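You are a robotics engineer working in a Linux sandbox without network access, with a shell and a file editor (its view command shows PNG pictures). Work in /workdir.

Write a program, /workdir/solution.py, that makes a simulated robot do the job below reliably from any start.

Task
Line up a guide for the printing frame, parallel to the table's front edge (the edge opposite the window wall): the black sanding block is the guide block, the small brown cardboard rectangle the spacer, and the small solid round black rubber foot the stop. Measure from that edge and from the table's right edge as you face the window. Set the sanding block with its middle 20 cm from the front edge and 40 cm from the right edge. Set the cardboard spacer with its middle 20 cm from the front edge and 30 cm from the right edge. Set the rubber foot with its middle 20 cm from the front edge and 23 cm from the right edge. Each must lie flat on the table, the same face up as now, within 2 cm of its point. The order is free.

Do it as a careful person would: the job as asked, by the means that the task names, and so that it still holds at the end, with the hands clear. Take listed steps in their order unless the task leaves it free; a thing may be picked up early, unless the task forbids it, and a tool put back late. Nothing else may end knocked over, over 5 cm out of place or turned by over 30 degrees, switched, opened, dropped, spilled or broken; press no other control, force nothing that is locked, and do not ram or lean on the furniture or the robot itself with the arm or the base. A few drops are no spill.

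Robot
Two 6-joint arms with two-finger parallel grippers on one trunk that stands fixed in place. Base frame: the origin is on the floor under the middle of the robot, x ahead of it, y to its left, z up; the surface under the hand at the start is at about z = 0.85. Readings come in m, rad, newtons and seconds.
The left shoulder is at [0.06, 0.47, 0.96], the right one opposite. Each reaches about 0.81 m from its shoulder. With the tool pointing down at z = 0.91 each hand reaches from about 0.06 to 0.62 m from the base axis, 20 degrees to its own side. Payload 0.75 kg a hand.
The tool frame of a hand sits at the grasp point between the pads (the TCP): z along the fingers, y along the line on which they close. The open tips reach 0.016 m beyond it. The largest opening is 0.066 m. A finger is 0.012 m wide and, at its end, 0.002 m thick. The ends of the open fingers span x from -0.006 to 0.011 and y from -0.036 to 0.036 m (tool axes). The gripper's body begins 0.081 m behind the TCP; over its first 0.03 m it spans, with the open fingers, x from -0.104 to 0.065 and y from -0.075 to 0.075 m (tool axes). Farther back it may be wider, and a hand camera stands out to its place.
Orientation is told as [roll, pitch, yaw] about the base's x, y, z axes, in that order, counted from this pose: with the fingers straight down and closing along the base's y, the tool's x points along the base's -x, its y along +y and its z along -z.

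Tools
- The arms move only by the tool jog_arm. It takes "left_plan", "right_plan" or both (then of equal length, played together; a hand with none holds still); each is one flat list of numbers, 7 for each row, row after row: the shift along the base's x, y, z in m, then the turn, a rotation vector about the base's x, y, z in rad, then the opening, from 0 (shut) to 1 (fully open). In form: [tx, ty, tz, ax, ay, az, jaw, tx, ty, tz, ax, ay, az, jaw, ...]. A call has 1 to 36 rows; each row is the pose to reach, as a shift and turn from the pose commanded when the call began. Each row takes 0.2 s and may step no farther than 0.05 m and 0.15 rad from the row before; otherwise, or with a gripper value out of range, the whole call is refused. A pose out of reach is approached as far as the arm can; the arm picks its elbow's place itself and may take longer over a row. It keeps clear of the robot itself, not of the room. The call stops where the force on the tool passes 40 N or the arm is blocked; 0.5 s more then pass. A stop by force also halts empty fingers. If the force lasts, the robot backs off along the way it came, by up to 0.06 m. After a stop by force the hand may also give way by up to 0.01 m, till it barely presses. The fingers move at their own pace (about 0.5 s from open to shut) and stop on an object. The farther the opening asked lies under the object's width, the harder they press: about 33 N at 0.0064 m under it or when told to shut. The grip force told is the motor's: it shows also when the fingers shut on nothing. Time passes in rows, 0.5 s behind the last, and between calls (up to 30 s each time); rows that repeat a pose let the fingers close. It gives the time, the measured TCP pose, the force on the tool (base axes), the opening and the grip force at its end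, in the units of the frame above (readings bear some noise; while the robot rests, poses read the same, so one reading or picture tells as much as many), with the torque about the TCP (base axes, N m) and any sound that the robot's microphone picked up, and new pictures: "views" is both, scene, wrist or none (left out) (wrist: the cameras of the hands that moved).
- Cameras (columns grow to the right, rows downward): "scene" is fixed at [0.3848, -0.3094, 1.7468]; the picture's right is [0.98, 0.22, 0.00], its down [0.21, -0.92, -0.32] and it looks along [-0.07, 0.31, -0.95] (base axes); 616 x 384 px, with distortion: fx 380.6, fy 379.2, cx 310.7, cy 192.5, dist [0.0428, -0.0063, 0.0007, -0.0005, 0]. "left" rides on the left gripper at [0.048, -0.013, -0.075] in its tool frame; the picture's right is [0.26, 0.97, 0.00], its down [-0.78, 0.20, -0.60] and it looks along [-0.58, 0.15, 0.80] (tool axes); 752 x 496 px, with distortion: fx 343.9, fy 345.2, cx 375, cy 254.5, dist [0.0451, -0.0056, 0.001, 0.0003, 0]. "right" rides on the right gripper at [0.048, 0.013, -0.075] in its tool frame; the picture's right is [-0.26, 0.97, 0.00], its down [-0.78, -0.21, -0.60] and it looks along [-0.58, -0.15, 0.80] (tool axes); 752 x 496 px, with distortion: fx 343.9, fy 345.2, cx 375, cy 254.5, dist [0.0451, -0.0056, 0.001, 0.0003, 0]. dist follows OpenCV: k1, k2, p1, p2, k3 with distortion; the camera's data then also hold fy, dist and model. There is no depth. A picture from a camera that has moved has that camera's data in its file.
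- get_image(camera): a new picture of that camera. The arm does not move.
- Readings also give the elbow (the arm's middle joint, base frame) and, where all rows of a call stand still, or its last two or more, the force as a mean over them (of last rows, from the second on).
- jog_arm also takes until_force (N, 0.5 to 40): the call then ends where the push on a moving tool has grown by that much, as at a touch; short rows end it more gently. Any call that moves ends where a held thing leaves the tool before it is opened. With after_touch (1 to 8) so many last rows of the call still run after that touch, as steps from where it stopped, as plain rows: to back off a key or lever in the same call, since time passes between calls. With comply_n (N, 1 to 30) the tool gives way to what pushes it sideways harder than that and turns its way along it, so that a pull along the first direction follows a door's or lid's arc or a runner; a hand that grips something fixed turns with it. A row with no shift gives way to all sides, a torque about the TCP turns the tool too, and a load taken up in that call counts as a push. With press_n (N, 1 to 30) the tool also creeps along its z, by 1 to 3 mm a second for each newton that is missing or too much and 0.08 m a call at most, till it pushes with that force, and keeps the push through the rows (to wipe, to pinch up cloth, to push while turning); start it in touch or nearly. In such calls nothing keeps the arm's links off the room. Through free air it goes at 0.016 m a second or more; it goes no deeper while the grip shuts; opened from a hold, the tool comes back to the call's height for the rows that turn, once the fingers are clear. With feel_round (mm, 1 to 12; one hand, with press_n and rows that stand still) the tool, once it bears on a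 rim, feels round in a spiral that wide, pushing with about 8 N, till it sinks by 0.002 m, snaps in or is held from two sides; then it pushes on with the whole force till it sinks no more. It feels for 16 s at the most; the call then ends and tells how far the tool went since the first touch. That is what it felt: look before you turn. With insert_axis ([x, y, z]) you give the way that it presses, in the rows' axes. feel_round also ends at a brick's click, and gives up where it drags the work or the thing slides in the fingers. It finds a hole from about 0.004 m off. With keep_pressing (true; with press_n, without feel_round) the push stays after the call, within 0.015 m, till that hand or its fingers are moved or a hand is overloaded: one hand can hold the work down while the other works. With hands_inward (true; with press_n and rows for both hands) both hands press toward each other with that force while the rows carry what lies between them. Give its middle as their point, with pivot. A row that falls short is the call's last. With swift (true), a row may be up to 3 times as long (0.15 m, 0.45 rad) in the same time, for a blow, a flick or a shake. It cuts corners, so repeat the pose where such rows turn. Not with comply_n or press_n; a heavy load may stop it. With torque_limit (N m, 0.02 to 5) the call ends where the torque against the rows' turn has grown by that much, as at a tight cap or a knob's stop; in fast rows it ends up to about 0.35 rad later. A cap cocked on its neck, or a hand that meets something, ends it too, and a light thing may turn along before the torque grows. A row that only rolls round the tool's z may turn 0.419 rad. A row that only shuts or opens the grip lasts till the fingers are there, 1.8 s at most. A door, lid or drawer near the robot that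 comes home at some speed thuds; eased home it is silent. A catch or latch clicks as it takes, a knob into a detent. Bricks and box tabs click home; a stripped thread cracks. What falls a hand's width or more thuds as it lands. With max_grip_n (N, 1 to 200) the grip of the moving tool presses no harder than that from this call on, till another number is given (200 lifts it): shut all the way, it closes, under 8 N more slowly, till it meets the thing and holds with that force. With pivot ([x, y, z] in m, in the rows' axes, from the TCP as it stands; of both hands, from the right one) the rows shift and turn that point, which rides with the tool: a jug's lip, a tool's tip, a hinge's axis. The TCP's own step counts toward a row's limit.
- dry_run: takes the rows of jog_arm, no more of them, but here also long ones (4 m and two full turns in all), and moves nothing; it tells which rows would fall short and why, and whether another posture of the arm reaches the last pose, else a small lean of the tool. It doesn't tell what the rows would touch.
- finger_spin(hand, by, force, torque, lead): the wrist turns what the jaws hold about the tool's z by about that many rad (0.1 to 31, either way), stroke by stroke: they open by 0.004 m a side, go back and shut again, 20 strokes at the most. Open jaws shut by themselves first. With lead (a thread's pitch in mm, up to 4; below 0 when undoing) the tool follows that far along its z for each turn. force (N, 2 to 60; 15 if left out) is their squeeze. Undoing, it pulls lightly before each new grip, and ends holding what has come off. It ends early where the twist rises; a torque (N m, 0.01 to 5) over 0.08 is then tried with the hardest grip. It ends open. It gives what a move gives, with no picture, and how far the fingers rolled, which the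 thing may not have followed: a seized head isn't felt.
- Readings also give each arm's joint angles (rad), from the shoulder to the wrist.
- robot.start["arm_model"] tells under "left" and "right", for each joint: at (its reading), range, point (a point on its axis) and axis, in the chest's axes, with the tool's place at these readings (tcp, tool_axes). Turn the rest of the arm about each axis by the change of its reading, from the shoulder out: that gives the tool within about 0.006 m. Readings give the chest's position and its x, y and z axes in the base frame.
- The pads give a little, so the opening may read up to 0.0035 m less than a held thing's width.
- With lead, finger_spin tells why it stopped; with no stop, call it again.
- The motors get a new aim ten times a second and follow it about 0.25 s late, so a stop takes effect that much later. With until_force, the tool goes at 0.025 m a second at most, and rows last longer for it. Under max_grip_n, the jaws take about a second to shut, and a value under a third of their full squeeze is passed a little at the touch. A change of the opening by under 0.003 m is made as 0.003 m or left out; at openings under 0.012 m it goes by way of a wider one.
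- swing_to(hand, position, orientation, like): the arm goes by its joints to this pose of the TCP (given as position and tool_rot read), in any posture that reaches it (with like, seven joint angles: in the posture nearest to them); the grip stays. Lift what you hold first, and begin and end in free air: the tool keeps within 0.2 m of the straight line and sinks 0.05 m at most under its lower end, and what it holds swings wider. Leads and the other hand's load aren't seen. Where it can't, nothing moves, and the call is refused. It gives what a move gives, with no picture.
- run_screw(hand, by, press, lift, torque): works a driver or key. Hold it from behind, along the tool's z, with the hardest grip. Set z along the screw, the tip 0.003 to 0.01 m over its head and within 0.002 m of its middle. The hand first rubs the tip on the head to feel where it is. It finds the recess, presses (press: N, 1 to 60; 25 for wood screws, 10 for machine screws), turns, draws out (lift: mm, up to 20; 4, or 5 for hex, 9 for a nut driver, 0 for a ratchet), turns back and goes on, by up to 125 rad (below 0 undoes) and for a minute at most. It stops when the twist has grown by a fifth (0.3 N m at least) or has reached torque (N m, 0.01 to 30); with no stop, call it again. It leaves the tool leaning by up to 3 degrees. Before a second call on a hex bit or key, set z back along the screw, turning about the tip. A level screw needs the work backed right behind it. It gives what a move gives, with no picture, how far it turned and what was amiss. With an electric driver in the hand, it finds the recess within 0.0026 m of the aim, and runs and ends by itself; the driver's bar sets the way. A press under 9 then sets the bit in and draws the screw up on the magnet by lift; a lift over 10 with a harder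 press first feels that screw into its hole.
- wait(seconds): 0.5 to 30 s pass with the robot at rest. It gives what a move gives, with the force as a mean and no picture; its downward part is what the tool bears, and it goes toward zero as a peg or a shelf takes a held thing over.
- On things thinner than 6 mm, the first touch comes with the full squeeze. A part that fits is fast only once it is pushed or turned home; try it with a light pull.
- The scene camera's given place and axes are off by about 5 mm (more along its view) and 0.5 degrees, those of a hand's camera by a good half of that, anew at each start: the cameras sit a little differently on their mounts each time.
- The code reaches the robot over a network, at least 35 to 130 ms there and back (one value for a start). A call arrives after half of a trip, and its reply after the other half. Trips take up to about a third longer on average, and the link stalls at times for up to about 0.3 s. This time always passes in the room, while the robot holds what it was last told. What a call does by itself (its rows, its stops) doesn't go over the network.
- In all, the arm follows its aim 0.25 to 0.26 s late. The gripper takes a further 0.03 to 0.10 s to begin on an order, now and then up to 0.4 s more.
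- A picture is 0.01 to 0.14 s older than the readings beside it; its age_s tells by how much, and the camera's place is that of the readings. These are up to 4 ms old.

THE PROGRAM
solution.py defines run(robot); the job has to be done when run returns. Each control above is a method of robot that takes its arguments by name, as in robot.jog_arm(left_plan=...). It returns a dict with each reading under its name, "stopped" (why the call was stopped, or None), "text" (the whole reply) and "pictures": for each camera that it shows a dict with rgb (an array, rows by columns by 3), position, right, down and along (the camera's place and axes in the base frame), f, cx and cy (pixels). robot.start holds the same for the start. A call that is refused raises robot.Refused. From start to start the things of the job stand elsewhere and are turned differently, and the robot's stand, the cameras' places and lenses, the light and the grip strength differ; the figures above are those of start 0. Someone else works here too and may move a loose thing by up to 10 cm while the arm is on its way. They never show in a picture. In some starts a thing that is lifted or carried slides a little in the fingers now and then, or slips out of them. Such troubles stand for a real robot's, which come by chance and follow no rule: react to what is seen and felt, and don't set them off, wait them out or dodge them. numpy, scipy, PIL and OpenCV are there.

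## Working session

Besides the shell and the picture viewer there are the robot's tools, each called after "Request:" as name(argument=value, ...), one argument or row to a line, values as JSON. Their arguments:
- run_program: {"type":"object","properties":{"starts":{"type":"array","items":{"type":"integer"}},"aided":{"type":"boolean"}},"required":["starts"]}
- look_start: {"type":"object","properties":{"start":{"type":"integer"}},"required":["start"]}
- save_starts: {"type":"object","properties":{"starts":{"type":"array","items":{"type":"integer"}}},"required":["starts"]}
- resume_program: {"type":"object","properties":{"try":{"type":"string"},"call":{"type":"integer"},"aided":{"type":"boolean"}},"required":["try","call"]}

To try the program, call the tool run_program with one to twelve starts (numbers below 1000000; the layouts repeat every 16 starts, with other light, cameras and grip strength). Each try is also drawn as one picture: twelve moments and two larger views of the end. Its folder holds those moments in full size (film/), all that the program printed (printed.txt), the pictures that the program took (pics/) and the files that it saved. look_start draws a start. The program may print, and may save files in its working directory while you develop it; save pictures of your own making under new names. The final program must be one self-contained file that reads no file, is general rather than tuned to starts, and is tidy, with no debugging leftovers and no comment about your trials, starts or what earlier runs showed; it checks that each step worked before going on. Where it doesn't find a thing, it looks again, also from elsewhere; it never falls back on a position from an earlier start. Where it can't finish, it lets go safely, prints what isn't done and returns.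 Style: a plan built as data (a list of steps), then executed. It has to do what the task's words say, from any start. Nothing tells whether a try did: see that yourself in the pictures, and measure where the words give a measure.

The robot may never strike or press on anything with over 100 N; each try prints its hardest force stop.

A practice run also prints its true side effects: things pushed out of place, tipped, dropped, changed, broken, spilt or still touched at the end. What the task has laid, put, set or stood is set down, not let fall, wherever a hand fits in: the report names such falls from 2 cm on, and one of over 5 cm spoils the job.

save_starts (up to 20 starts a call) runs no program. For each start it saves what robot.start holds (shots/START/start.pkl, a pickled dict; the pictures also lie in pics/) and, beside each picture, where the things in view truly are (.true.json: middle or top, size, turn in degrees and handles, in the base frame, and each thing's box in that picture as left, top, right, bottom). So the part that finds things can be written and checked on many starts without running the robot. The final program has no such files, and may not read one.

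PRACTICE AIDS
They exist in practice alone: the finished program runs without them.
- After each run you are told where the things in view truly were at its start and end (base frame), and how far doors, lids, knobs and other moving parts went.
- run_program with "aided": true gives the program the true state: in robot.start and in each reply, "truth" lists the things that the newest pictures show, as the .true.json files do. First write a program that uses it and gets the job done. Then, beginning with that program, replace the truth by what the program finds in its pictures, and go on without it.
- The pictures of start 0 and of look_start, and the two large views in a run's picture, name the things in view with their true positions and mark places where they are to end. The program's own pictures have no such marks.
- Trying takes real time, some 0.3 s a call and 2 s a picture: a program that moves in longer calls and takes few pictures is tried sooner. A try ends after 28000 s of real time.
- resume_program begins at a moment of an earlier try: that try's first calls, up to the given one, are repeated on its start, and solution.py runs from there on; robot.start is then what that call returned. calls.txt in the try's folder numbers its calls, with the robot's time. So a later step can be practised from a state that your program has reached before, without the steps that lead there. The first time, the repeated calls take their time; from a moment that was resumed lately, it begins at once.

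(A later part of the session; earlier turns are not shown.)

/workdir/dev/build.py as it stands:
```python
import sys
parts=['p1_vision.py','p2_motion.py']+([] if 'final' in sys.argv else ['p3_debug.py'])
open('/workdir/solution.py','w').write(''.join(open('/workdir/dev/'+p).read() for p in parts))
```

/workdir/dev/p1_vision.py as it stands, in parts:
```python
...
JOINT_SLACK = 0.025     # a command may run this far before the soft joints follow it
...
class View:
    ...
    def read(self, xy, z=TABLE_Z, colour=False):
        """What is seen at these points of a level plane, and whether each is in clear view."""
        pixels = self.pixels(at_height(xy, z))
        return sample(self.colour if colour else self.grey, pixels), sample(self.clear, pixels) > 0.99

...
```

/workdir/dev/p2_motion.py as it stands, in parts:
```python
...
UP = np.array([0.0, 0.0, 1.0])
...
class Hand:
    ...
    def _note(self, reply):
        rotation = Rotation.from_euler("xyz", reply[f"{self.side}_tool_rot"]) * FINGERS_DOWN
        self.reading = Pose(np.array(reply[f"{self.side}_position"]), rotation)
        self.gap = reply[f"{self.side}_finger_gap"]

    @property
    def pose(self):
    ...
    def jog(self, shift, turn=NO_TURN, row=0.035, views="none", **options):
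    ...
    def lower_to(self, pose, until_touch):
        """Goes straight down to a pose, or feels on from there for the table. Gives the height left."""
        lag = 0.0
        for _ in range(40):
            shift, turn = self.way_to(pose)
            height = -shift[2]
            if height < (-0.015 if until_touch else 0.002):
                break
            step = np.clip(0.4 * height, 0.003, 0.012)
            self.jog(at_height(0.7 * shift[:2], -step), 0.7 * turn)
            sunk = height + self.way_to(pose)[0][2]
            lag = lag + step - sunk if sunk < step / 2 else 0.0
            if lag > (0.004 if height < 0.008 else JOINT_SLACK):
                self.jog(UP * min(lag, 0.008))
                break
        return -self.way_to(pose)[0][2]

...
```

```bash
cd /workdir; cat runs/008_start2/trace.txt | cut -c1-200 | head -150
```

```text
     1 t   3.8 l cmd [-43.  490.6  40.1] [-0.6 -0.4  0.1] -> p [ 298.2  580.  1087.4] [-1.2 -0.1  0.2] F [-8.7 -4.8 -9.1] gap 65.9 gf 0.0  
     2 t   7.0 r cmd [ -26.1 -405.9  -32.4] [ 0.4 -0.4 -0.1] -> p [ 266.2 -598.5 1083. ] [ 1.1  0.2 -0.2] F [-8.7  6.1 -7.8] gap 65.9 gf 0.1  
      truth ('sandin', array([275., 101., 870.]), -90.0, 0) ('cardbo', array([282., -41., 852.]), -90.0, 0) ('rubber', array([ 307., -226.,  856.]), -123.0, 0)
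   FRONT (0.013089969389957474, np.float64(0.19672797799110414))
   CAND cardboard spacer scene [('1.07', array([280.5, -40.5]), 1.1), ('0.74', array([560. , 431.5]), 2.3), ('0.68', array([584. , 457.5]), 93.7)] 0.6s
   CAND rubber foot scene [('0.96', array([ 307., -225.]), 0.0), ('0.47', array([286.5,  40. ]), 0.0), ('0.42', array([521.5, 144. ]), 0.0)] 0.2s
   CAND sanding block scene [('0.85', array([271. , 103.5]), -88.9), ('0.85', array([271. , 103.5]), -88.9), ('0.66', array([271.5,  82.5]), -91.1)] 0.7s
   RIGHT -0.3156708121299744
     6 t  12.0 r cmd [ 13.8 338.5 -33. ] [-1.1 -0.2  0.2] -> p [ 280.8 -264.3 1048.7] [-0.9 -0.3  0. ] F [-8.2 -9.5 -6.4] gap 65.9 gf 0.1  
     7 t  13.0 r cmd [0. 0. 0.] [0. 0. 0.] -> p [ 281.  -264.  1048.9] [-0.9 -0.3  0. ] F [-8.6 -9.1 -6.1] gap 65.9 gf 0.1  
      truth ('sandin', array([275., 101., 870.]), -90.0, 0) ('cardbo', array([282., -41., 852.]), -90.0, 0) ('rubber', array([ 307., -226.,  856.]), -123.0, 0)
   MATCH far 0.92 [-0.5  0.7  2. ] [ 2.6 -2.6 -6.3] 1.7s
   RIGHT -0.3159877598285675
   CAND cardboard spacer scene [('1.07', array([280.5, -40.5]), 1.1), ('0.74', array([560. , 431.5]), 2.3), ('0.68', array([584. , 457.5]), 93.7)] 0.6s
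   CAND rubber foot scene [('0.96', array([ 307., -225.]), 0.0), ('0.47', array([286.5,  40. ]), 0.0), ('0.42', array([521.5, 144. ]), 0.0)] 0.2s
   CAND sanding block scene [('0.85', array([271. , 103.5]), -88.9), ('0.85', array([271. , 103.5]), -88.9), ('0.66', array([271.5,  82.5]), -91.1)] 0.7s
SURVEY ('cardbo', array([-116.4,  -29.9]), 0.4) ('rubber', array([ -90.8, -144.4]), 0.0) ('sandin', array([-124.6,   14.1]), 0.4)
PLAN 0.1s 
  cardboard spacer right head 1 lean 24 [281. -40.] -> [397. -11.] cost 4.0 
  rubber foot right head 45 lean 0 [ 307. -225.] -> [398. -81.] cost 0.1 
  sanding block left head -89 lean 0 [271. 104.] -> [396.  89.] cost 0.7
STEP view_target cardboard spacer
     8 t  19.0 r cmd [ 22.9 254.8 -46.5] [  1.1 -24.4  -1.2] -> p [304.5  -9.8 998.4] [  0.2 -24.7  -1. ] F [ -5.9 -18.   -4.4] gap 65.9 gf 0.1  
     9 t  20.0 r cmd [0. 0. 0.] [0. 0. 0.] -> p [304.3  -9.6 998.5] [  0.2 -24.8  -1. ] F [ -4.8 -14.   -2.9] gap 65.9 gf 0.1  
      truth ('sandin', array([275., 101., 870.]), -90.0, 0) ('cardbo', array([282., -41., 852.]), -90.0, 0) ('rubber', array([ 307., -226.,  856.]), -123.0, 0)
   MATCH far 0.84 [-1.5  0.1  1.8] [ 4.8 -4.  -6.7] 1.0s
    10 t  22.0 r cmd [  9.4   1.9 -33.5] [ 1.4  0.7 -0.1] -> p [313.8  -6.4 972.1] [  2.  -24.5  -1.6] F [1.1 2.9 7.1] gap 65.9 gf 0.0  
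    11 t  23.0 r cmd [0. 0. 0.] [0. 0. 0.] -> p [313.8  -6.5 971.6] [  2.  -24.5  -1.6] F [0.6 2.3 5.7] gap 65.9 gf 0.0  
      truth ('sandin', array([275., 101., 870.]), -90.0, 0) ('cardbo', array([282., -41., 852.]), -90.0, 0) ('rubber', array([ 307., -226.,  856.]), -123.0, 0)
   MATCH close 0.77 [-1.6 -0.4  1.8] [ 4.4 -3.5 -7.1] 0.1s
STEP aim cardboard spacer
    12 t  24.7 r cmd [-128.   -32.3   31.6] [-0.2  0.9  0.2] -> p [188.2 -35.7 985.6] [  0.  -23.4  -0.6] F [ 4.  19.8 -0.4] gap 65.9 gf 0.1  
    13 t  25.7 r cmd [0. 0. 0.] [0. 0. 0.] -> p [188.1 -36.  985.6] [  0.  -23.4  -0.6] F [ 2.2 17.8 -0.6] gap 65.9 gf 0.0  
      truth ('sandin', array([275., 101., 870.]), -90.0, 0) ('cardbo', array([282., -41., 852.]), -90.0, 0) ('rubber', array([ 307., -226.,  856.]), -123.0, 0)
   MATCH far 0.76 [-1.4  0.2  1.7] [ 5.1 -6.  -5.1] 0.6s
    14 t  27.3 r cmd [  8.8  -0.  -22.3] [ 1.4 -0.8  0. ] -> p [193.4 -38.8 964.7] [  1.1 -24.   -0.9] F [ 1.6 17.7  0.9] gap 65.9 gf 0.2  
    15 t  28.2 r cmd [0. 0. 0.] [0. 0. 0.] -> p [193.4 -38.9 964.6] [  1.1 -24.   -0.9] F [ 1.  16.2  1.5] gap 65.9 gf 0.0  
      truth ('sandin', array([275., 101., 870.]), -90.0, 0) ('cardbo', array([282., -41., 852.]), -90.0, 0) ('rubber', array([ 307., -226.,  856.]), -123.0, 0)
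   MATCH close 0.72 [-1.1 -0.4  1.7] [ 4.6 -6.8 -5.9] 0.1s
   CAND cardboard spacer wrist [('1.07', array([280.5, -41. ]), 1.1), ('1.04', array([282.5, -41. ]), 1.1), ('0.97', array([278., -41.]), 1.7)] 0.5s
STEP grip cardboard spacer
    16 t  30.2 r cmd [ 79.1   4.6 -25.4] [ 0.1  0.4 -0.1] -> p [273.6 -38.7 952.7] [  3.  -23.6  -2.1] F [ -6.6 -16.2  -1.3] gap 65.9 gf 0.0  
    17 t  31.3 r cmd [ -1.1   4.4 -52.5] [-1.6  0.1  0.3] -> p [274.5 -30.9 902.9] [  1.8 -23.8  -1.5] F [1.5 2.8 6.5] gap 65.9 gf 0.1  
    18 t  32.3 r cmd [-2.  -3.4  0. ] [-0.5  0.2  0.3] -> p [272.7 -34.8 898.2] [  0.9 -23.6  -0.9] F [1.9 7.3 4.2] gap 65.9 gf 0.1  
    19 t  33.3 r cmd [-0.2  0.4 -9.6] [0.2 0.  0. ] -> p [272.2 -33.2 893.2] [  1.4 -23.6  -0.9] F [0.7 3.7 5.6] gap 65.9 gf 0.0  
    20 t  34.2 r cmd [ 0.2 -0.8 -7.6] [-0.1  0.  -0.1] -> p [272.1 -33.8 886.6] [  1.5 -23.6  -1. ] F [0.5 3.3 6.8] gap 65.9 gf 0.0  
    21 t  35.2 r cmd [ 0.2 -0.3 -5. ] [-0.2  0.  -0.1] -> p [271.7 -33.7 881. ] [  1.1 -23.4  -0.8] F [0.8 3.1 6. ] gap 65.9 gf 0.1  
    22 t  36.2 r cmd [ 0.5 -0.4 -3. ] [ 0.1 -0.1 -0.1] -> p [271.7 -33.3 877.2] [  1.1 -23.3  -0.9] F [-0.2  3.1  6.4] gap 65.9 gf 0.1  
    23 t  37.1 r cmd [ 0.5 -0.7 -3. ] [ 0.1 -0.2 -0. ] -> p [272.3 -34.6 874.7] [  1.2 -23.6  -1.4] F [1.2 3.2 5.9] gap 65.9 gf 0.1  
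    24 t  38.1 r cmd [ 0.1  0.2 -3. ] [-0.   0.   0.3] -> p [273.3 -34.8 871.9] [  1.4 -24.   -1.1] F [1.5 2.6 5.6] gap 65.9 gf 0.2  
    25 t  39.1 r cmd [-0.6  0.4 -3. ] [-0.1  0.3 -0. ] -> p [273.1 -35.  869.7] [  1.3 -23.7  -1.2] F [ -3.  -10.9   5.9] gap 65.9 gf 0.1  
    26 t  40.0 r cmd [-0.5  0.5 -3. ] [-0.1  0.1  0.1] -> p [273.1 -34.8 869.6] [  1.3 -23.6  -1.3] F [-3.2 -8.3 11.3] gap 65.4 gf 0.1  
    27 t  41.0 r cmd [-0.5  0.4 -3. ] [-0.1  0.   0.2] -> p [273.4 -34.4 869.8] [  1.3 -23.8  -1.1] F [-2.4 -6.  15.2] gap 65.0 gf 0.0  
    28 t  42.0 r cmd [0.  0.  6.1] [0. 0. 0.] -> p [273.3 -34.7 869.9] [  1.2 -23.8  -1. ] F [ -3.6 -13.6   7.6] gap 65.4 gf 0.1  
   LOWERED left -4.3 raw 1.7 xy [-0.8  0.4] rot [-0.   0.3  0. ]
    29 t  45.1 r cmd [0. 0. 0.] [0. 0. 0.] -> p [271.4 -32.5 869.7] [  1.5 -23.5  -1. ] F [-0.3 -0.8  6.3] gap 37.4 gf 7.6  
STEP carry cardboard spacer
    30 t  46.1 r cmd [ 0.  0. 13.] [-0.  0. -0.] -> p [269.8 -36.8 870.3] [ -0.1 -23.   -0.4] F [-1.7 -6.4 -2. ] gap 37.4 gf 8.4  
    31 t  47.1 r cmd [ 1.6  4.3 12.4] [ 1.5 -0.5  0.1] -> p [270.3 -35.2 872.7] [ -0.1 -23.1   0. ] F [-0.8 -3.4 -8.5] gap 37.4 gf 8.3  
    32 t  48.0 r cmd [ 1.1  2.7 10. ] [ 1.5 -0.4 -0.3] -> p [271.7 -31.5 881.8] [  1.3 -23.5  -1. ] F [ 1.8  9.6 -6.2] gap 37.4 gf 8.9  
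    33 t  49.4 r cmd [38.9  7.4  1.3] [ 0.2 -0.  -0.1] -> p [310.5 -20.7 900.6] [  4.  -24.1  -2. ] F [ -6.6 -17.7  -1. ] gap 37.4 gf 8.6  
    34 t  50.8 r cmd [39.4  5.1 -0.2] [-2.1  0.6 -0.4] -> p [350.9 -15.9 899.7] [  1.7 -23.4  -1.7] F [ -6.6 -14.9  -0.3] gap 37.4 gf 8.1  
    35 t  52.1 r cmd [38.2  8.7  0. ] [ 0.  -0.2  0. ] -> p [389.5  -8.  899.5] [  1.5 -23.5  -1.5] F [-10.5 -20.4  -1.3] gap 37.4 gf 8.1  
STEP set_down cardboard spacer
    36 t  53.1 r cmd [-0.3  0.6 -9.7] [ 0.1 -0.1 -0.1] -> p [390.8  -5.  894.2] [  2.1 -23.7  -1.8] F [1.4 2.9 6.9] gap 37.4 gf 8.8  
    37 t  54.1 r cmd [-1.2 -1.5 -7.6] [-0.3  0.1 -0. ] -> p [390.2  -6.  886.6] [  2.1 -23.7  -1.8] F [1.4 3.3 5.8] gap 37.4 gf 8.2  
    38 t  55.0 r cmd [-0.8 -0.8 -4.5] [-0.3  0.1 -0. ] -> p [389.3  -7.2 881.3] [  1.7 -23.8  -1.8] F [1.9 1.5 4.9] gap 37.4 gf 8.5  
    39 t  56.0 r cmd [-0.1  0.  -3. ] [0.  0.1 0.1] -> p [388.6  -7.1 879.2] [  1.7 -23.7  -1.7] F [1.7 3.6 5.9] gap 37.4 gf 8.5  
    40 t  57.0 r cmd [ 0.4 -0.1 -3. ] [-0.   0.1  0. ] -> p [388.6  -6.8 876.5] [  1.7 -23.6  -1.7] F [1.7 4.6 5.9] gap 37.4 gf 8.4  
    41 t  58.0 r cmd [ 0.4 -0.3 -3. ] [-0. -0.  0.] -> p [388.4  -6.5 873.4] [  1.8 -23.6  -1.8] F [2.4 3.7 6.1] gap 37.4 gf 8.2  
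    42 t  58.9 r cmd [ 0.5 -0.5 -3. ] [-0.  -0.   0.1] -> p [387.8  -6.8 870.5] [  1.9 -23.5  -1.7] F [0.1 3.8 6.4] gap 37.4 gf 8.4  
    43 t  59.9 r cmd [ 0.9 -0.3 -3. ] [-0.1 -0.1 -0. ] -> p [389.2  -6.8 870.2] [  1.9 -23.8  -1.5] F [-5.4 -6.2  7.5] gap 37.4 gf 8.1  
    44 t  60.9 r cmd [-0.1 -0.3 -3. ] [-0.1  0.1 -0.2] -> p [389.2  -6.7 870.1] [  1.8 -23.9  -1.5] F [-4.3 -3.6  9.4] gap 37.4 gf 8.2  
    45 t  61.8 r cmd [0.  0.  5.6] [0. 0. 0.] -> p [389.2  -6.7 870.2] [  1.8 -24.   -1.4] F [-3.  -2.5  5.8] gap 37.4 gf 8.7  
   LOWERED left -5.1 raw 2.0 xy [-0.1 -0.5] rot [-0.   0.4 -0.3]
    46 t  63.8 r cmd [0. 0. 0.] [0. 0. 0.] -> p [389.1  -6.4 870.3] [  1.8 -24.   -1.4] F [3.3 6.7 1.2] gap 65.9 gf 0.1  
    47 t  64.8 r cmd [ 0.  0. 15.] [-0. -0. -0.] -> p [387.2 -10.7 872.3] [  0.3 -23.2  -1.3] F [-5.  -8.5 -2.2] gap 65.9 gf 0.0  
    48 t  65.8 r cmd [ 1.9  4.3 15. ] [ 1.3 -0.8  0.5] -> p [387.4  -9.7 874.2] [  0.3 -23.1  -0.8] F [-2.4 -4.  -6. ] gap 65.9 gf 0.1  
    49 t  66.7 r cmd [ 1.7  3.3 15. ] [ 1.3 -0.9 -0. ] -> p [390.   -5.2 884.1] [  1.5 -23.7  -1.3] F [-0.5  0.8 -9.5] gap 65.9 gf 0.1  
    50 t  67.7 r cmd [-0.9 -1.2 15. ] [ 0.3 -0.3  0. ] -> p [390.6  -5.2 899.9] [  1.7 -24.   -1.6] F [ 0.5 -0.5 -9. ] gap 65.9 gf 0.0  
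    51 t  69.3 r cmd [-1.5 -1.2 77.2] [ 0.1 -0.   0.2] -> p [392.   -2.3 977.5] [  1.8 -24.   -1.2] F [-0.7 -1.  -9. ] gap 65.9 gf 0.0  
STEP check cardboard spacer
    52 t  73.6 r cmd [-122.  -597.7  102.5] [-1.6 24.   0.8] -> p [ 269.9 -598.5 1108.7] [ 3.1 -1.4 -1.3] F [ -7.8   6.4 -10.9] gap 65.9 gf 0.1  
      truth ('sandin', array([275., 101., 870.]), -90.0, 0) ('cardbo', array([399., -10., 852.]), -90.0, 0) ('rubber', array([ 307., -226.,  856.]), -123.0, 0)
   CAND cardboard spacer scene [('1.07', array([397.5,  -8.5]), 1.7), ('0.75', array([560. , 431.5]), 2.3), ('0.68', array([584. , 457.5]), 93.7)] 0.6s
   CAND rubber foot scene [('0.97', array([ 307., -225.]), 0.0), ('0.67', array([652. , 448.5]), 0.0), ('0.48', array([286. ,  43.5]), 0.0)] 0.2s
   CAND sanding block scene [('0.85', array([271.5, 104. ]), -89.4), ('0.85', array([271. , 103.5]), -88.9), ('0.67', array([273.5,  78.5]), -86.6)] 0.7s
SURVEY ('cardbo', array([0.6, 2.1]), 1.0) ('rubber', array([ -90.8, -144.4]), 0.0) ('sandin', array([-124.1,   14.6]), -0.2)
STEP view_target rubber foot
    56 t  79.2 r cmd [104.1 501.9 -95.6] [-1.9 -0.1 44.5] -> p [ 373.4 -100.6 1010.1] [ 1.1 -0.6 43. ] F [-14.5 -17.1  -7.7] gap 65.9 gf 0.0  
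    57 t  80.2 r cmd [0. 0. 0.] [0. 0. 0.] -> p [ 373.1 -100.4 1010.3] [ 1.  -0.5 43.2] F [-13.8 -16.4  -7.1] gap 65.9 gf 0.0  
      truth ('sandin', array([275., 101., 870.]), -90.0, 0) ('cardbo', array([399., -10., 852.]), -90.0, 0) ('rubber', array([ 307., -226.,  856.]), -123.0, 0)
   MATCH far 0.90 [-0.8  1.   2.2] [ 2.6  0.8 -6.1] 1.4s
    58 t  82.8 r cmd [ -0.9  -4.  -48.2] [-0.2 -1.3 -0.4] -> p [ 373.3 -101.4  963. ] [ 0.  -1.1 43.3] F [5.  6.3 6.1] gap 65.9 gf 0.1  
    59 t  83.7 r cmd [0. 0. 0.] [0. 0. 0.] -> p [ 373.2 -101.5  962.7] [ 0.  -1.1 43.3] F [5.3 6.2 4.3] gap 65.9 gf 0.1  
      truth ('sandin', array([275., 101., 870.]), -90.0, 0) ('cardbo', array([399., -10., 852.]), -90.0, 0) ('rubber', array([ 307., -226.,  856.]), -123.0, 0)
   MATCH close 0.85 [-0.5  0.8  2.5] [ 3.6 -0.7 -7.8] 0.2s
STEP aim rubber foot
    60 t  85.9 r cmd [ -89.2 -142.3   51.1] [-0.3  0.  -0.9] -> p [ 282.9 -242.7 1011.3] [-0.1 -0.3 42.3] F [ 9.8 11.5  1.4] gap 65.9 gf 0.1  
    61 t  86.9 r cmd [0. 0. 0.] [0. 0. 0.] -> p [ 282.8 -242.9 1011.2] [-0.1 -0.3 42.2] F [8.6 9.7 1.9] gap 65.9 gf 0.0  
      truth ('sandin', array([275., 101., 870.]), -90.0, 0) ('cardbo', array([399., -10., 852.]), -90.0, 0) ('rubber', array([ 307., -226.,  856.]), -123.0, 0)
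   MATCH far 0.93 [-0.8  0.9  2.1] [ 2.7 -0.6 -5.2] 1.1s
    62 t  89.2 r cmd [ -1.5  -4.5 -50. ] [ 0.7 -0.6  0.7] -> p [ 280.7 -248.6  968.1] [-0.1 -2.  42.7] F [3.3 3.6 5.8] gap 65.9 gf 0.0  
    63 t  90.1 r cmd [0. 0. 0.] [0. 0. 0.] -> p [ 280.6 -248.8  967.9] [-0.1 -2.  42.7] F [2.8 4.4 5.5] gap 65.9 gf 0.1  
      truth ('sandin', array([275., 101., 870.]), -90.0, 0) ('cardbo', array([399., -10., 852.]), -90.0, 0) ('rubber', array([ 307., -226.,  856.]), -123.0, 0)
   MATCH close 0.87 [-0.8  0.8  2. ] [ 2.8 -0.9 -5.2] 0.1s
   CAND rubber foot wrist [('0.89', array([ 305., -225.]), 0.0), ('0.89', array([ 306. , -227.5]), 0.0), ('0.89', array([ 306. , -227.5]), 0.0)] 0.2s
STEP grip rubber foot
    64 t  91.7 r cmd [ 23.3  26.4 -31.7] [-0.5  0.7  0.3] -> p [ 301.9 -226.4  933.7] [-0.1 -0.8 43.2] F [-8.8 -9.9 -1.1] gap 65.9 gf 0.1  
    65 t  92.6 r cmd [  2.    4.  -28.5] [ 0.3 -0.2 -0.2] -> p [ 308.4 -218.6  909.3] [ 0.1 -1.9 42.9] F [2.2 2.4 7.6] gap 65.9 gf 0.1  
    66 t  93.6 r cmd [-4.5 -3.8  0. ] [-0.6  0.5  0. ] -> p [ 304.1 -222.   905.4] [ 0.1 -0.9 42.9] F [5.2 3.5 3.7] gap 65.9 gf 0.1  
    67 t  94.6 r cmd [ -0.1  -0.3 -12. ] [ 0.1 -0.2  0. ] -> p [ 303.3 -222.7  896.9] [ 0.1 -1.2 42.9] F [1.9 1.1 7.6] gap 65.9 gf 0.0  
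    68 t  95.5 r cmd [  0.4   0.2 -10.3] [-0.1 -0.   0. ] -> p [ 303.2 -222.7  887.7] [ 0.1 -1.2 42.9] F [0.8 1.8 7.5] gap 65.9 gf 0.2  
    69 t  96.5 r cmd [ 0.5  0.2 -6.6] [-0.1 -0.   0. ] -> p [ 303.5 -222.3  880.6] [ 0.1 -1.2 42.9] F [2.2 1.4 6.5] gap 65.9 gf 0.1  
    70 t  97.5 r cmd [ 0.3 -0.1 -3.7] [-0.1 -0.   0. ] -> p [ 303.8 -222.1  878.1] [ 0.1 -1.2 42.9] F [0.  1.1 6.5] gap 65.9 gf 0.1  
    71 t  98.5 r cmd [ 0.1 -0.2 -3. ] [-0.1 -0.   0. ] -> p [ 303.6 -223.2  874.9] [ 0.1 -1.2 42.8] F [0.9 1.8 6.8] gap 65.9 gf 0.1  
    72 t  99.4 r cmd [ 0.2  0.6 -3. ] [-0.1 -0.   0.1] -> p [ 304.1 -223.   871. ] [-0.3 -1.2 43.2] F [-0.9 -1.7  5.3] gap 65.9 gf 0.1  
    73 t 100.4 r cmd [-0.1  0.4 -3. ] [ 0.1  0.2 -0.2] -> p [ 304.  -222.8  868.5] [-0.3 -1.3 43.2] F [1.4 1.7 7.2] gap 65.9 gf 0.1  
    74 t 101.3 r cmd [-0.1  0.3 -3. ] [ 0.1  0.3 -0.2] -> p [ 303.5 -222.8  866.5] [-0.1 -0.9 43.1] F [-3.6 -2.9 11.2] gap 65.9 gf 0.0  
    75 t 102.3 r cmd [ 0.3  0.3 -3. ] [ 0.2 -0.  -0.1] -> p [ 303.9 -222.6  866.4] [-0.1 -1.1 42.5] F [-2.1 -1.2 20.7] gap 65.9 gf 0.0  
    76 t 103.3 r cmd [ 0.   0.2 -3. ] [0.1 0.  0.3] -> p [ 304.4 -222.5  866.4] [ 0.1 -1.2 42.2] F [-4.4 -2.4 31.6] gap 65.9 gf 0.0  
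    77 t 104.2 r cmd [0.  0.  5.9] [0. 0. 0.] -> p [ 304.3 -222.6  866.7] [ 0.3 -1.1 42.2] F [-6.2 -5.  14.2] gap 65.9 gf 0.0  
   LOWERED left -4.5 raw 0.7 xy [-0.4  0.2] rot [-0.2 -0.2  0.8]
    78 t 107.4 r cmd [0. 0. 0.] [0. 0. 0.] -> p [ 307.8 -226.2  866.5] [-0.2 -1.1 42.9] F [ 0.8 -6.5 12.7] gap 37.3 gf 14.3  
STEP carry rubber foot
    79 t 108.9 r cmd [ 0.  0. 13.] [ 0.  0. -0.] -> p [ 301.3 -224.5  868.3] [ 0.3  0.3 43. ] F [-4.9 -5.5 -6.1] gap 36.3 gf 14.8  
    80 t 109.9 r cmd [ 6.5 -1.7 11.2] [ 0.6 -1.3 -0.1] -> p [ 305.5 -226.7  872.6] [-0.2  0.1 42.9] F [-0.7  0.9 -9.6] gap 36.3 gf 14.7  
    81 t 110.8 r cmd [2.3 0.5 6.9] [ 0.8 -0.9 -0. ] -> p [ 308.3 -226.4  880.1] [-0.1 -1.1 43. ] F [ 1.9  1.7 -8.9] gap 36.3 gf 15.3  
    82 t 112.4 r cmd [28.9 49.5  0.3] [-0.1  0.  -0.2] -> p [ 340.7 -177.3  891.7] [ 0.  -3.1 43. ] F [-10.4 -11.   -1.5] gap 36.3 gf 15.1  
    83 t 114.0 r cmd [25.9 49.8  0. ] [-1.6  1.4 -0.4] -> p [ 366.9 -127.4  890.4] [-0.4 -1.1 42.5] F [-12.  -14.3  -1.2] gap 36.3 gf 14.2  
    84 t 115.5 r cmd [29.1 49.2  0. ] [ 0.   0.3 -0. ] -> p [395.5 -77.6 890.2] [-0.3 -0.7 42.5] F [-14.4 -18.5  -2. ] gap 36.3 gf 15.2  
STEP set_down rubber foot
    85 t 116.5 r cmd [ 0.4 -0.4 -6.6] [ 0.1 -0.  -0. ] -> p [396.4 -76.1 886.7] [-0.3 -0.9 42.5] F [-3.1 -3.8  3.7] gap 36.3 gf 15.2  
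    86 t 117.5 r cmd [-0.3 -1.5 -5.2] [ 0.  0. -0.] -> p [396.8 -75.4 882.4] [-0.2 -1.2 42.5] F [1.8 3.9 6.4] gap 36.3 gf 14.7  
    87 t 118.4 r cmd [-0.5 -1.9 -3.4] [-0.2  0.1 -0. ] -> p [396.  -78.  876.9] [-0.3 -0.9 42.4] F [3.6 5.  4.7] gap 36.3 gf 14.3  
    88 t 119.4 r cmd [ 0.  -0.1 -3. ] [0.1 0.  0. ] -> p [396.4 -77.8 875.5] [-0.3 -1.  42.4] F [3.4 4.4 6. ] gap 36.3 gf 15.0  
    89 t 120.4 r cmd [-0.3 -0.3 -3. ] [0.  0.1 0. ] -> p [396.1 -77.6 873.2] [-0.1 -0.9 42.4] F [3.  4.  6.6] gap 36.3 gf 14.3  
    90 t 121.3 r cmd [-0.1 -0.4 -3. ] [-0.  -0.1  0. ] -> p [395.6 -78.2 869.8] [-0.1 -1.  42.4] F [2.5 4.  5.8] gap 36.3 gf 14.7  
    91 t 122.3 r cmd [ 0.3  0.  -3. ] [-0.1 -0.   0. ] -> p [395.9 -78.1 866.6] [-0.1 -1.  42.4] F [2.2 2.2 6.7] gap 36.3 gf 14.8  
    92 t 123.3 r cmd [ 0.1 -0.1 -3. ] [-0.1 -0.   0. ] -> p [396.1 -78.1 866.5] [-0.1 -1.  42.4] F [ 5.   7.  14.9] gap 36.3 gf 14.5  
    93 t 124.2 r cmd [-0.1 -0.1 -3. ] [-0.1 -0.   0. ] -> p [396.  -78.2 866.6] [-0.1 -1.4 42.4] F [ 8.  10.6 17.2] gap 36.3 gf 14.7  
    94 t 125.2 r cmd [0. 0. 6.] [0. 0. 0.] -> p [395.9 -78.2 866.7] [-0.1 -1.3 42.4] F [-5.1 -6.3  4.6] gap 36.2 gf 14.7  
   LOWERED left -7.1 raw 0.7 xy [0.1 0. ] rot [-0.3  0.2  0.1]
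    95 t 127.2 r cmd [0. 0. 0.] [0. 0. 0.] -> p [395.  -77.3 867. ] [ 0.  -1.4 42.7] F [-0.1  0.6  0.8] gap 65.9 gf 0.1  
    96 t 128.2 r cmd [ 0.  0. 15.] [ 0. -0. -0.] -> p [394.2 -80.5 871.5] [-0.2 -0.2 42.7] F [-7.7 -8.2 -2.6] gap 65.9 gf 0.0  
    97 t 129.1 r cmd [ 0.8  3.2 15. ] [ 1.  -0.7  0. ] -> p [395.5 -78.8 879.9] [-0.2 -0.1 42.6] F [-6.6 -8.2 -4.8] gap 65.9 gf 0.0  
    98 t 130.1 r cmd [-0.5  1.5 15. ] [ 1.1 -0.8  0.1] -> p [395.6 -77.3 886.8] [ 0.2 -0.8 42.6] F [ 8.   9.2 -6.3] gap 65.9 gf 0.1  
    99 t 131.1 r cmd [-0.6  0.  15. ] [ 0.3 -0.6  0.1] -> p [394.2 -77.8 899.6] [ 0.  -1.  42.6] F [-0.1 -1.  -9.8] gap 65.9 gf 0.0  
   100 t 132.6 r cmd [ 0.8  0.5 78.2] [ 0.3 -0.3  0.1] -> p [397.9 -74.1 978.9] [-0.2 -1.4 42.6] F [ -1.6  -2.7 -10.1] gap 65.9 gf 0.2  
STEP check rubber foot
```

View /workdir/runs/008_start2/film.png

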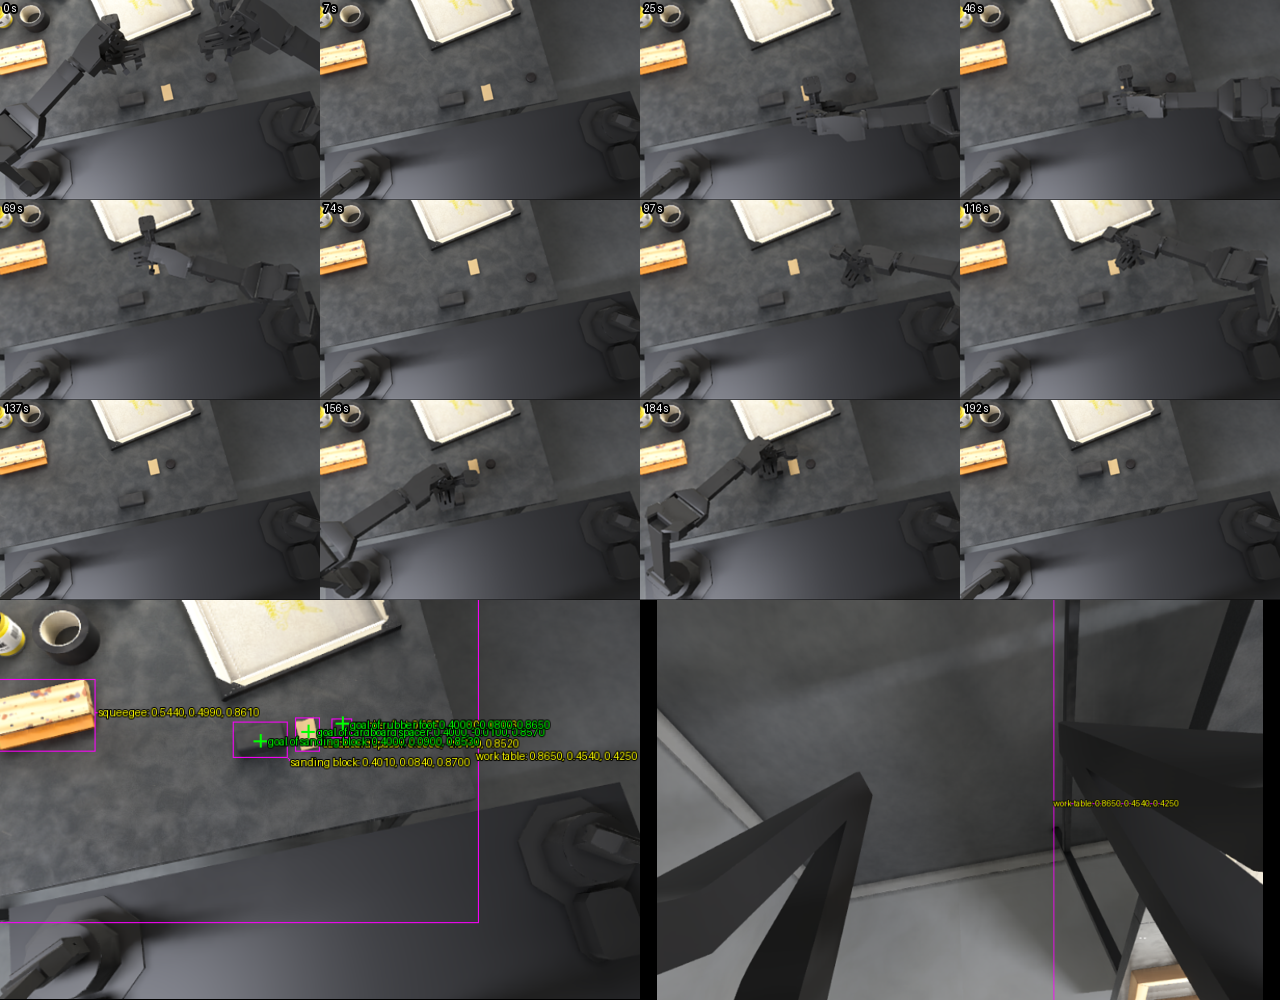

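```bash
cd /workdir/dev; cat /tmp/t3.txt; python - <<'E'
s=open('p2_motion.py').read()
s=s.replace("""        self.gap = reply[f"{self.side}_finger_gap"]
""","""        self.gap = reply[f"{self.side}_finger_gap"]
        self.push = reply[f"{self.side}_ft_force"][2]
""")
s=s.replace("""        lag = 0.0
        for _ in range(40):""","""        lag, free_push = 0.0, np.inf
        for _ in range(40):""")
s=s.replace("""            lag = lag + step - sunk if sunk < step / 2 else 0.0
            if lag > (0.004 if height < 0.008 else JOINT_SLACK):
                self.jog(UP * min(lag, 0.008))
                break
""","""            if sunk > step / 2:
                lag, free_push = 0.0, self.push
                continue
            lag += step - sunk
            if lag > (0.004 if height < 0.008 else JOINT_SLACK) or self.push > max(free_push, 7) + 7:
                self.jog(UP * 0.006)
                break
""")
open('p2_motion.py','w').write(s)
E
python build.py
cat > summ.py <<'E'
import sys,glob,re,json,numpy as np
for d in sorted(glob.glob('/workdir/runs/%s_start*'%sys.argv[1]),key=lambda d:int(d.split('start')[1])):
    T=open(d+'/trace.txt').read().split('\n')
    print('==',d.split('/')[-1],'min like %.2f'%min(float(l.split()[2]) for l in T if 'MATCH' in l),
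      'left',[l.split()[2] for l in T if 'LOWERED' in l],'raw',[l.split()[4] for l in T if 'LOWERED' in l])
    if '-v' in sys.argv:
      for l in T:
        if l.startswith(('FAILED','PLAN','  rubber','  sand','  card')): print('   ',l[:150])
    else:
      for l in T:
        if l.startswith('FAILED'): print('   ',l[:150])
    print('   ',re.sub(r'array|\s+',' ',[l for l in T if l.startswith('SURVEY')][-1]))
E
ls /workdir/runs/008_start2
```

```text
('cardboard spacer', 'scene') good min 1.05 med 1.08 bad max 0.81 margin min 0.27 err mean [0.   0.   0.79] max [0.  0.  1.3]
('cardboard spacer', 'wrist') good min 0.81 med 0.90 bad max 0.00 margin min 0.81 err mean [ 0.2  -0.48  0.46] max [1.   2.   3.61]
('rubber foot', 'scene') good min 0.82 med 0.92 bad max 0.52 margin min 0.40 err mean [-0.97 -0.16  0.  ] max [3.88 6.16 0.  ]
('rubber foot', 'wrist') good min 0.89 med 0.94 bad max 0.84 margin min 0.06 err mean [-1.8  -0.32  0.  ] max [4.5 5.5 0. ]
('sanding block', 'scene') good min 0.67 med 0.90 bad max 0.75 margin min 0.15 err mean [-0.13  0.27 -0.38] max [2.12 3.65 2.53]
('sanding block', 'wrist') good min 0.89 med 0.93 bad max 0.77 margin min 0.16 err mean [2.36 2.23 0.51] max [5.   4.5  3.43]
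calls.txt
film
film.png
pics
printed.txt
solution.py
trace.txt
```

Request:
run_program(
  starts=[0,1,3,5,7,8,10,11,12,13,14,15],
  aided=true,
)

```text
start 0: the program ran to its end; ended at 189 s after 137 calls; force stops 0; side effects: none; picture: runs/009_start0/film.png
truly, at the start (base frame, m): sanding block middle [0.335, 0.047, 0.87], turned -90.0 degrees; work table middle [0.915, 0.404, 0.425], turned -90.0 degrees; cardboard spacer middle [0.345, -0.045, 0.852], turned -90.0 degrees; rubber foot middle [0.361, -0.325, 0.856], turned 51.0 degrees
truly, at the end (base frame, m): sanding block middle [0.457, 0.038, 0.87], turned -90.0 degrees; work table middle [0.915, 0.404, 0.425], turned -90.0 degrees; cardboard spacer middle [0.45, -0.06, 0.852], turned -89.0 degrees; rubber foot middle [0.455, -0.129, 0.856], turned 51.0 degrees; squeegee middle [0.594, 0.449, 0.861], turned -86.0 degrees; long tape strip middle [0.589, 0.735, 0.857], its own corners [[0.559, 0.873, 0.86], [0.572, 0.599, 0.883], [0.619, 0.599, 0.874], [0.607, 0.874, 0.864]], 100% lying open; short tape strip middle [0.647, 0.67, 0.855], its own corners [[0.637, 0.726, 0.851], [0.632, 0.617, 0.866], [0.656, 0.616, 0.863], [0.661, 0.724, 0.852]], 100% lying open; release paper middle [0.636, 0.735, 0.859], its own corners [[0.545, 0.886, 0.863], [0.56, 0.584, 0.893], [0.726, 0.584, 0.862], [0.713, 0.886, 0.887]], 100% lying open

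start 1: the program ran to its end; ended at 569 s after 383 calls; force stops 1, the hardest at 46 N; side effects: none; picture: runs/009_start1/film.png
truly, at the start (base frame, m): sanding block middle [0.266, 0.292, 0.87], turned -90.0 degrees; work table middle [0.865, 0.504, 0.425], turned -90.0 degrees; cardboard spacer middle [0.276, 0.099, 0.852], turned -90.0 degrees; rubber foot middle [0.248, -0.159, 0.856], turned 60.0 degrees; printing screen middle [0.7, 0.027, 0.859], turned -77.0 degrees; squeegee middle [0.544, 0.549, 0.861], turned -86.0 degrees; clear tape strip middle [0.725, -0.073, 0.852], its own corners [[0.605, -0.077, 0.852], [0.616, -0.124, 0.852], [0.845, -0.068, 0.852], [0.834, -0.021, 0.852]], 100% lying open
truly, at the end (base frame, m): sanding block middle [0.266, 0.292, 0.87], turned -90.0 degrees; work table middle [0.865, 0.504, 0.425], turned -90.0 degrees; cardboard spacer middle [0.394, 0.034, 0.852], turned -90.0 degrees; rubber foot middle [0.248, -0.159, 0.856], turned 60.0 degrees; squeegee middle [0.544, 0.549, 0.861], turned -86.0 degrees
Planning anew: the fingers met something over the rubber foot
Planning anew: the fingers met something over the rubber foot
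Planning anew: the fingers met something over the rubber foot
Planning anew: the fingers met something over the rubber foot
Planning anew: the fingers met something over the rubber foot
Planning anew: the fingers met something over the rubber foot
Planning anew: the fingers met something over the rubber foot
Planning anew: the fingers met something over the rubber foot
Planning anew: the fingers met something over the rubber foot
Planning anew: the fingers met something over the rubber foot
Planning anew: the fingers met something over the rubber foot
Planning anew: the fingers met something over the rubber foot
Planning anew: the right hand was stopped: stopped in row 2 (right hand): the force on the tool passed its limit at 46 N (the readings are from after the stop); the commanded pose is now the measured one
Planning anew: the fingers met something over the rubber foot
Not done: the rubber foot is not at its point.
Not done: the sanding block is not at its point.

start 3: the program ran to its end; ended at 187 s after 134 calls; force stops 0; side effects: none; picture: runs/009_start3/film.png
truly, at the start (base frame, m): sanding block middle [0.296, 0.213, 0.87], turned -90.0 degrees; work table middle [0.865, 0.454, 0.425], turned -90.0 degrees; cardboard spacer middle [0.315, -0.06, 0.852], turned -90.0 degrees; rubber foot middle [0.282, -0.152, 0.856], turned -70.0 degrees; printing screen middle [0.7, -0.022, 0.859], turned -77.0 degrees
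truly, at the end (base frame, m): sanding block middle [0.4, 0.085, 0.87], turned -91.0 degrees; work table middle [0.865, 0.454, 0.425], turned -90.0 degrees; cardboard spacer middle [0.397, -0.015, 0.852], turned -91.0 degrees; rubber foot middle [0.4, -0.084, 0.856], turned -70.0 degrees; squeegee middle [0.544, 0.5, 0.861], turned -86.0 degrees

start 5: the program ran to its end; ended at 297 s after 223 calls; force stops 0; side effects: none; picture: runs/009_start5/film.png
truly, at the start (base frame, m): sanding block middle [0.265, 0.112, 0.87], turned -90.0 degrees; work table middle [0.865, 0.404, 0.425], turned -90.0 degrees; cardboard spacer middle [0.278, 0.019, 0.852], turned -90.0 degrees; rubber foot middle [0.283, -0.189, 0.856], turned 110.0 degrees; printing screen middle [0.7, -0.072, 0.859], turned -77.0 degrees; squeegee middle [0.544, 0.45, 0.861], turned -86.0 degrees; clear tape strip middle [0.725, -0.172, 0.852], its own corners [[0.605, -0.177, 0.852], [0.616, -0.224, 0.852], [0.845, -0.168, 0.852], [0.834, -0.121, 0.852]], 100% lying open
truly, at the end (base frame, m): sanding block middle [0.393, 0.03, 0.87], turned -91.0 degrees; work table middle [0.865, 0.404, 0.425], turned -90.0 degrees; cardboard spacer middle [0.399, -0.062, 0.852], turned -91.0 degrees; rubber foot middle [0.396, -0.132, 0.856], turned 110.0 degrees; squeegee middle [0.544, 0.45, 0.861], turned -86.0 degrees; long tape strip middle [0.539, 0.735, 0.857], its own corners [[0.509, 0.873, 0.86], [0.522, 0.599, 0.883], [0.569, 0.599, 0.874], [0.557, 0.875, 0.864]], 100% lying open; short tape strip middle [0.596, 0.67, 0.855], its own corners [[0.587, 0.726, 0.851], [0.582, 0.617, 0.866], [0.606, 0.616, 0.863], [0.611, 0.724, 0.852]], 100% lying open; release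 paper middle [0.585, 0.735, 0.859], its own corners [[0.495, 0.886, 0.863], [0.509, 0.584, 0.893], [0.676, 0.584, 0.862], [0.662, 0.887, 0.887]], 100% lying open; short tape strip middle [0.638, 0.67, 0.852], its own corners [[0.618, 0.723, 0.852], [0.636, 0.615, 0.86], [0.659, 0.618, 0.857], [0.641, 0.726, 0.852]], 100% lying open

start 7: the program ran to its end; ended at 182 s after 133 calls; force stops 0; side effects: none; picture: runs/009_start7/film.png
truly, at the start (base frame, m): sanding block middle [0.306, 0.204, 0.87], turned -90.0 degrees; work table middle [0.865, 0.454, 0.425], turned -90.0 degrees; cardboard spacer middle [0.288, -0.082, 0.852], turned -90.0 degrees; rubber foot middle [0.272, -0.144, 0.856], turned 69.0 degrees
truly, at the end (base frame, m): sanding block middle [0.399, 0.085, 0.87], turned -90.0 degrees; work table middle [0.865, 0.454, 0.425], turned -90.0 degrees; cardboard spacer middle [0.395, -0.013, 0.852], turned -89.0 degrees; rubber foot middle [0.398, -0.081, 0.856], turned 69.0 degrees

start 8: the program ran to its end; ended at 184 s after 138 calls; force stops 0; side effects: none; picture: runs/009_start8/film.png
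truly, at the start (base frame, m): sanding block middle [0.261, 0.214, 0.87], turned -90.0 degrees; work table middle [0.865, 0.454, 0.425], turned -90.0 degrees; cardboard spacer middle [0.278, -0.069, 0.852], turned -90.0 degrees; rubber foot middle [0.284, -0.15, 0.856], turned -86.0 degrees; printing screen middle [0.7, -0.022, 0.859], turned -77.0 degrees; clear tape strip middle [0.725, -0.122, 0.852], its own corners [[0.605, -0.127, 0.852], [0.616, -0.174, 0.852], [0.845, -0.118, 0.852], [0.834, -0.071, 0.852]], 100% lying open; squeegee middle [0.544, 0.5, 0.861], turned -86.0 degrees
truly, at the end (base frame, m): sanding block middle [0.399, 0.084, 0.87], turned -90.0 degrees; work table middle [0.865, 0.454, 0.425], turned -90.0 degrees; cardboard spacer middle [0.398, -0.013, 0.852], turned -91.0 degrees; rubber foot middle [0.397, -0.083, 0.856], turned -90.0 degrees; squeegee middle [0.544, 0.5, 0.861], turned -86.0 degrees

start 10: the program ran to its end; ended at 229 s after 177 calls; force stops 0; side effects: none; picture: runs/009_start10/film.png
truly, at the start (base frame, m): sanding block middle [0.276, 0.312, 0.87], turned -90.0 degrees; work table middle [0.865, 0.504, 0.425], turned -90.0 degrees; cardboard spacer middle [0.254, 0.072, 0.852], turned -90.0 degrees; rubber foot middle [0.284, -0.003, 0.856], turned -102.0 degrees; squeegee middle [0.544, 0.55, 0.861], turned -86.0 degrees; cloth tape roll middle [0.705, 0.485, 0.874], turned -90.0 degrees; printing screen middle [0.7, 0.028, 0.859], turned -77.0 degrees; clear tape strip middle [0.725, -0.072, 0.852], its own corners [[0.605, -0.077, 0.852], [0.616, -0.124, 0.852], [0.845, -0.068, 0.852], [0.834, -0.021, 0.852]], 100% lying open
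truly, at the end (base frame, m): sanding block middle [0.399, 0.135, 0.87], turned -90.0 degrees; work table middle [0.865, 0.504, 0.425], turned -90.0 degrees; cardboard spacer middle [0.401, 0.038, 0.852], turned -90.0 degrees; rubber foot middle [0.406, -0.036, 0.856], turned -105.0 degrees

start 11: the program ran to its end; ended at 199 s after 141 calls; force stops 0; side effects: none; picture: runs/009_start11/film.png
truly, at the start (base frame, m): sanding block middle [0.352, 0.303, 0.87], turned -90.0 degrees; work table middle [0.915, 0.504, 0.425], turned -90.0 degrees; cardboard spacer middle [0.337, 0.099, 0.852], turned -90.0 degrees; rubber foot middle [0.326, -0.013, 0.856], turned 109.0 degrees; squeegee middle [0.594, 0.549, 0.861], turned -86.0 degrees; cloth tape roll middle [0.755, 0.485, 0.874], turned -90.0 degrees
truly, at the end (base frame, m): sanding block middle [0.451, 0.14, 0.87], turned -90.0 degrees; work table middle [0.915, 0.504, 0.425], turned -90.0 degrees; cardboard spacer middle [0.446, 0.044, 0.852], turned -90.0 degrees; rubber foot middle [0.457, -0.028, 0.856], turned 108.0 degrees; squeegee middle [0.594, 0.549, 0.861], turned -86.0 degrees
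Planning anew: the right hand was stopped: stopped in row 2 (right hand): the held thing left the tool; the commanded pose is now the measured one

start 12: the program ran to its end; ended at 247 s after 177 calls; force stops 0; side effects: none; picture: runs/009_start12/film.png
truly, at the start (base frame, m): sanding block middle [0.3, 0.117, 0.87], turned -90.0 degrees; work table middle [0.865, 0.504, 0.425], turned -90.0 degrees; cardboard spacer middle [0.286, -0.081, 0.852], turned -90.0 degrees; rubber foot middle [0.315, -0.166, 0.856], turned 60.0 degrees; printing screen middle [0.7, 0.028, 0.859], turned -77.0 degrees; clear tape strip middle [0.725, -0.072, 0.852], its own corners [[0.605, -0.077, 0.852], [0.616, -0.124, 0.852], [0.845, -0.068, 0.852], [0.834, -0.021, 0.852]], 100% lying open
truly, at the end (base frame, m): sanding block middle [0.397, 0.132, 0.87], turned -91.0 degrees; work table middle [0.865, 0.504, 0.425], turned -90.0 degrees; cardboard spacer middle [0.396, 0.034, 0.852], turned -90.0 degrees; rubber foot middle [0.399, -0.035, 0.856], turned 60.0 degrees; squeegee middle [0.544, 0.55, 0.861], turned -86.0 degrees

start 13: the program ran to its end; ended at 223 s after 166 calls; force stops 0; side effects: none; picture: runs/009_start13/film.png
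truly, at the start (base frame, m): sanding block middle [0.264, 0.207, 0.87], turned -90.0 degrees; work table middle [0.865, 0.504, 0.425], turned -90.0 degrees; cardboard spacer middle [0.26, 0.101, 0.852], turned -90.0 degrees; rubber foot middle [0.284, -0.022, 0.856], turned 69.0 degrees; squeegee middle [0.544, 0.55, 0.861], turned -86.0 degrees; printing screen middle [0.7, 0.028, 0.859], turned -77.0 degrees
truly, at the end (base frame, m): sanding block middle [0.402, 0.139, 0.87], turned -90.0 degrees; work table middle [0.865, 0.504, 0.425], turned -90.0 degrees; cardboard spacer middle [0.401, 0.042, 0.852], turned -90.0 degrees; rubber foot middle [0.4, -0.028, 0.856], turned 69.0 degrees; squeegee middle [0.544, 0.55, 0.861], turned -86.0 degrees
Planning anew: the fingers missed the cardboard spacer

start 14: the program ran to its end; ended at 214 s after 157 calls; force stops 0; side effects: none; picture: runs/009_start14/film.png
truly, at the start (base frame, m): sanding block middle [0.3, 0.15, 0.87], turned -90.0 degrees; work table middle [0.865, 0.454, 0.425], turned -90.0 degrees; cardboard spacer middle [0.294, -0.068, 0.852], turned -90.0 degrees; rubber foot middle [0.333, -0.276, 0.856], turned -30.0 degrees
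truly, at the end (base frame, m): sanding block middle [0.405, 0.086, 0.87], turned -89.0 degrees; work table middle [0.865, 0.454, 0.425], turned -90.0 degrees; cardboard spacer middle [0.402, -0.015, 0.852], turned -90.0 degrees; rubber foot middle [0.403, -0.082, 0.856], turned -27.0 degrees; squeegee middle [0.544, 0.5, 0.861], turned -86.0 degrees
Planning anew: the fingers missed the rubber foot

start 15: the program ran to its end; ended at 186 s after 133 calls; force stops 0; side effects: none; picture: runs/009_start15/film.png
truly, at the start (base frame, m): sanding block middle [0.3, 0.231, 0.87], turned -90.0 degrees; work table middle [0.865, 0.454, 0.425], turned -90.0 degrees; cardboard spacer middle [0.284, 0.063, 0.852], turned -90.0 degrees; rubber foot middle [0.287, -0.042, 0.856], turned 79.0 degrees; printing screen middle [0.7, -0.023, 0.859], turned -77.0 degrees; clear tape strip middle [0.725, -0.123, 0.852], its own corners [[0.605, -0.127, 0.852], [0.616, -0.174, 0.852], [0.845, -0.118, 0.852], [0.834, -0.071, 0.852]], 100% lying open; squeegee middle [0.544, 0.499, 0.861], turned -86.0 degrees
truly, at the end (base frame, m): sanding block middle [0.4, 0.088, 0.87], turned -92.0 degrees; work table middle [0.865, 0.454, 0.425], turned -90.0 degrees; cardboard spacer middle [0.401, -0.01, 0.852], turned -90.0 degrees; rubber foot middle [0.403, -0.081, 0.856], turned 78.0 degrees; squeegee middle [0.544, 0.499, 0.861], turned -86.0 degrees; long tape strip middle [0.539, 0.785, 0.857], its own corners [[0.509, 0.923, 0.86], [0.522, 0.649, 0.883], [0.569, 0.649, 0.874], [0.557, 0.924, 0.864]], 100% lying open; short tape strip middle [0.597, 0.72, 0.855], its own corners [[0.587, 0.776, 0.851], [0.582, 0.667, 0.866], [0.606, 0.666, 0.863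], [0.611, 0.774, 0.852]], 100% lying open; release paper middle [0.586, 0.785, 0.859], its own corners [[0.495, 0.936, 0.863], [0.51, 0.634, 0.893], [0.676, 0.634, 0.862], [0.663, 0.936, 0.887]], 100% lying open; short tape strip middle [0.638, 0.72, 0.852], its own corners [[0.618, 0.772, 0.852], [0.636, 0.665, 0.86], [0.659, 0.668, 0.857], [0.642, 0.776, 0.852]], 100% lying open
```

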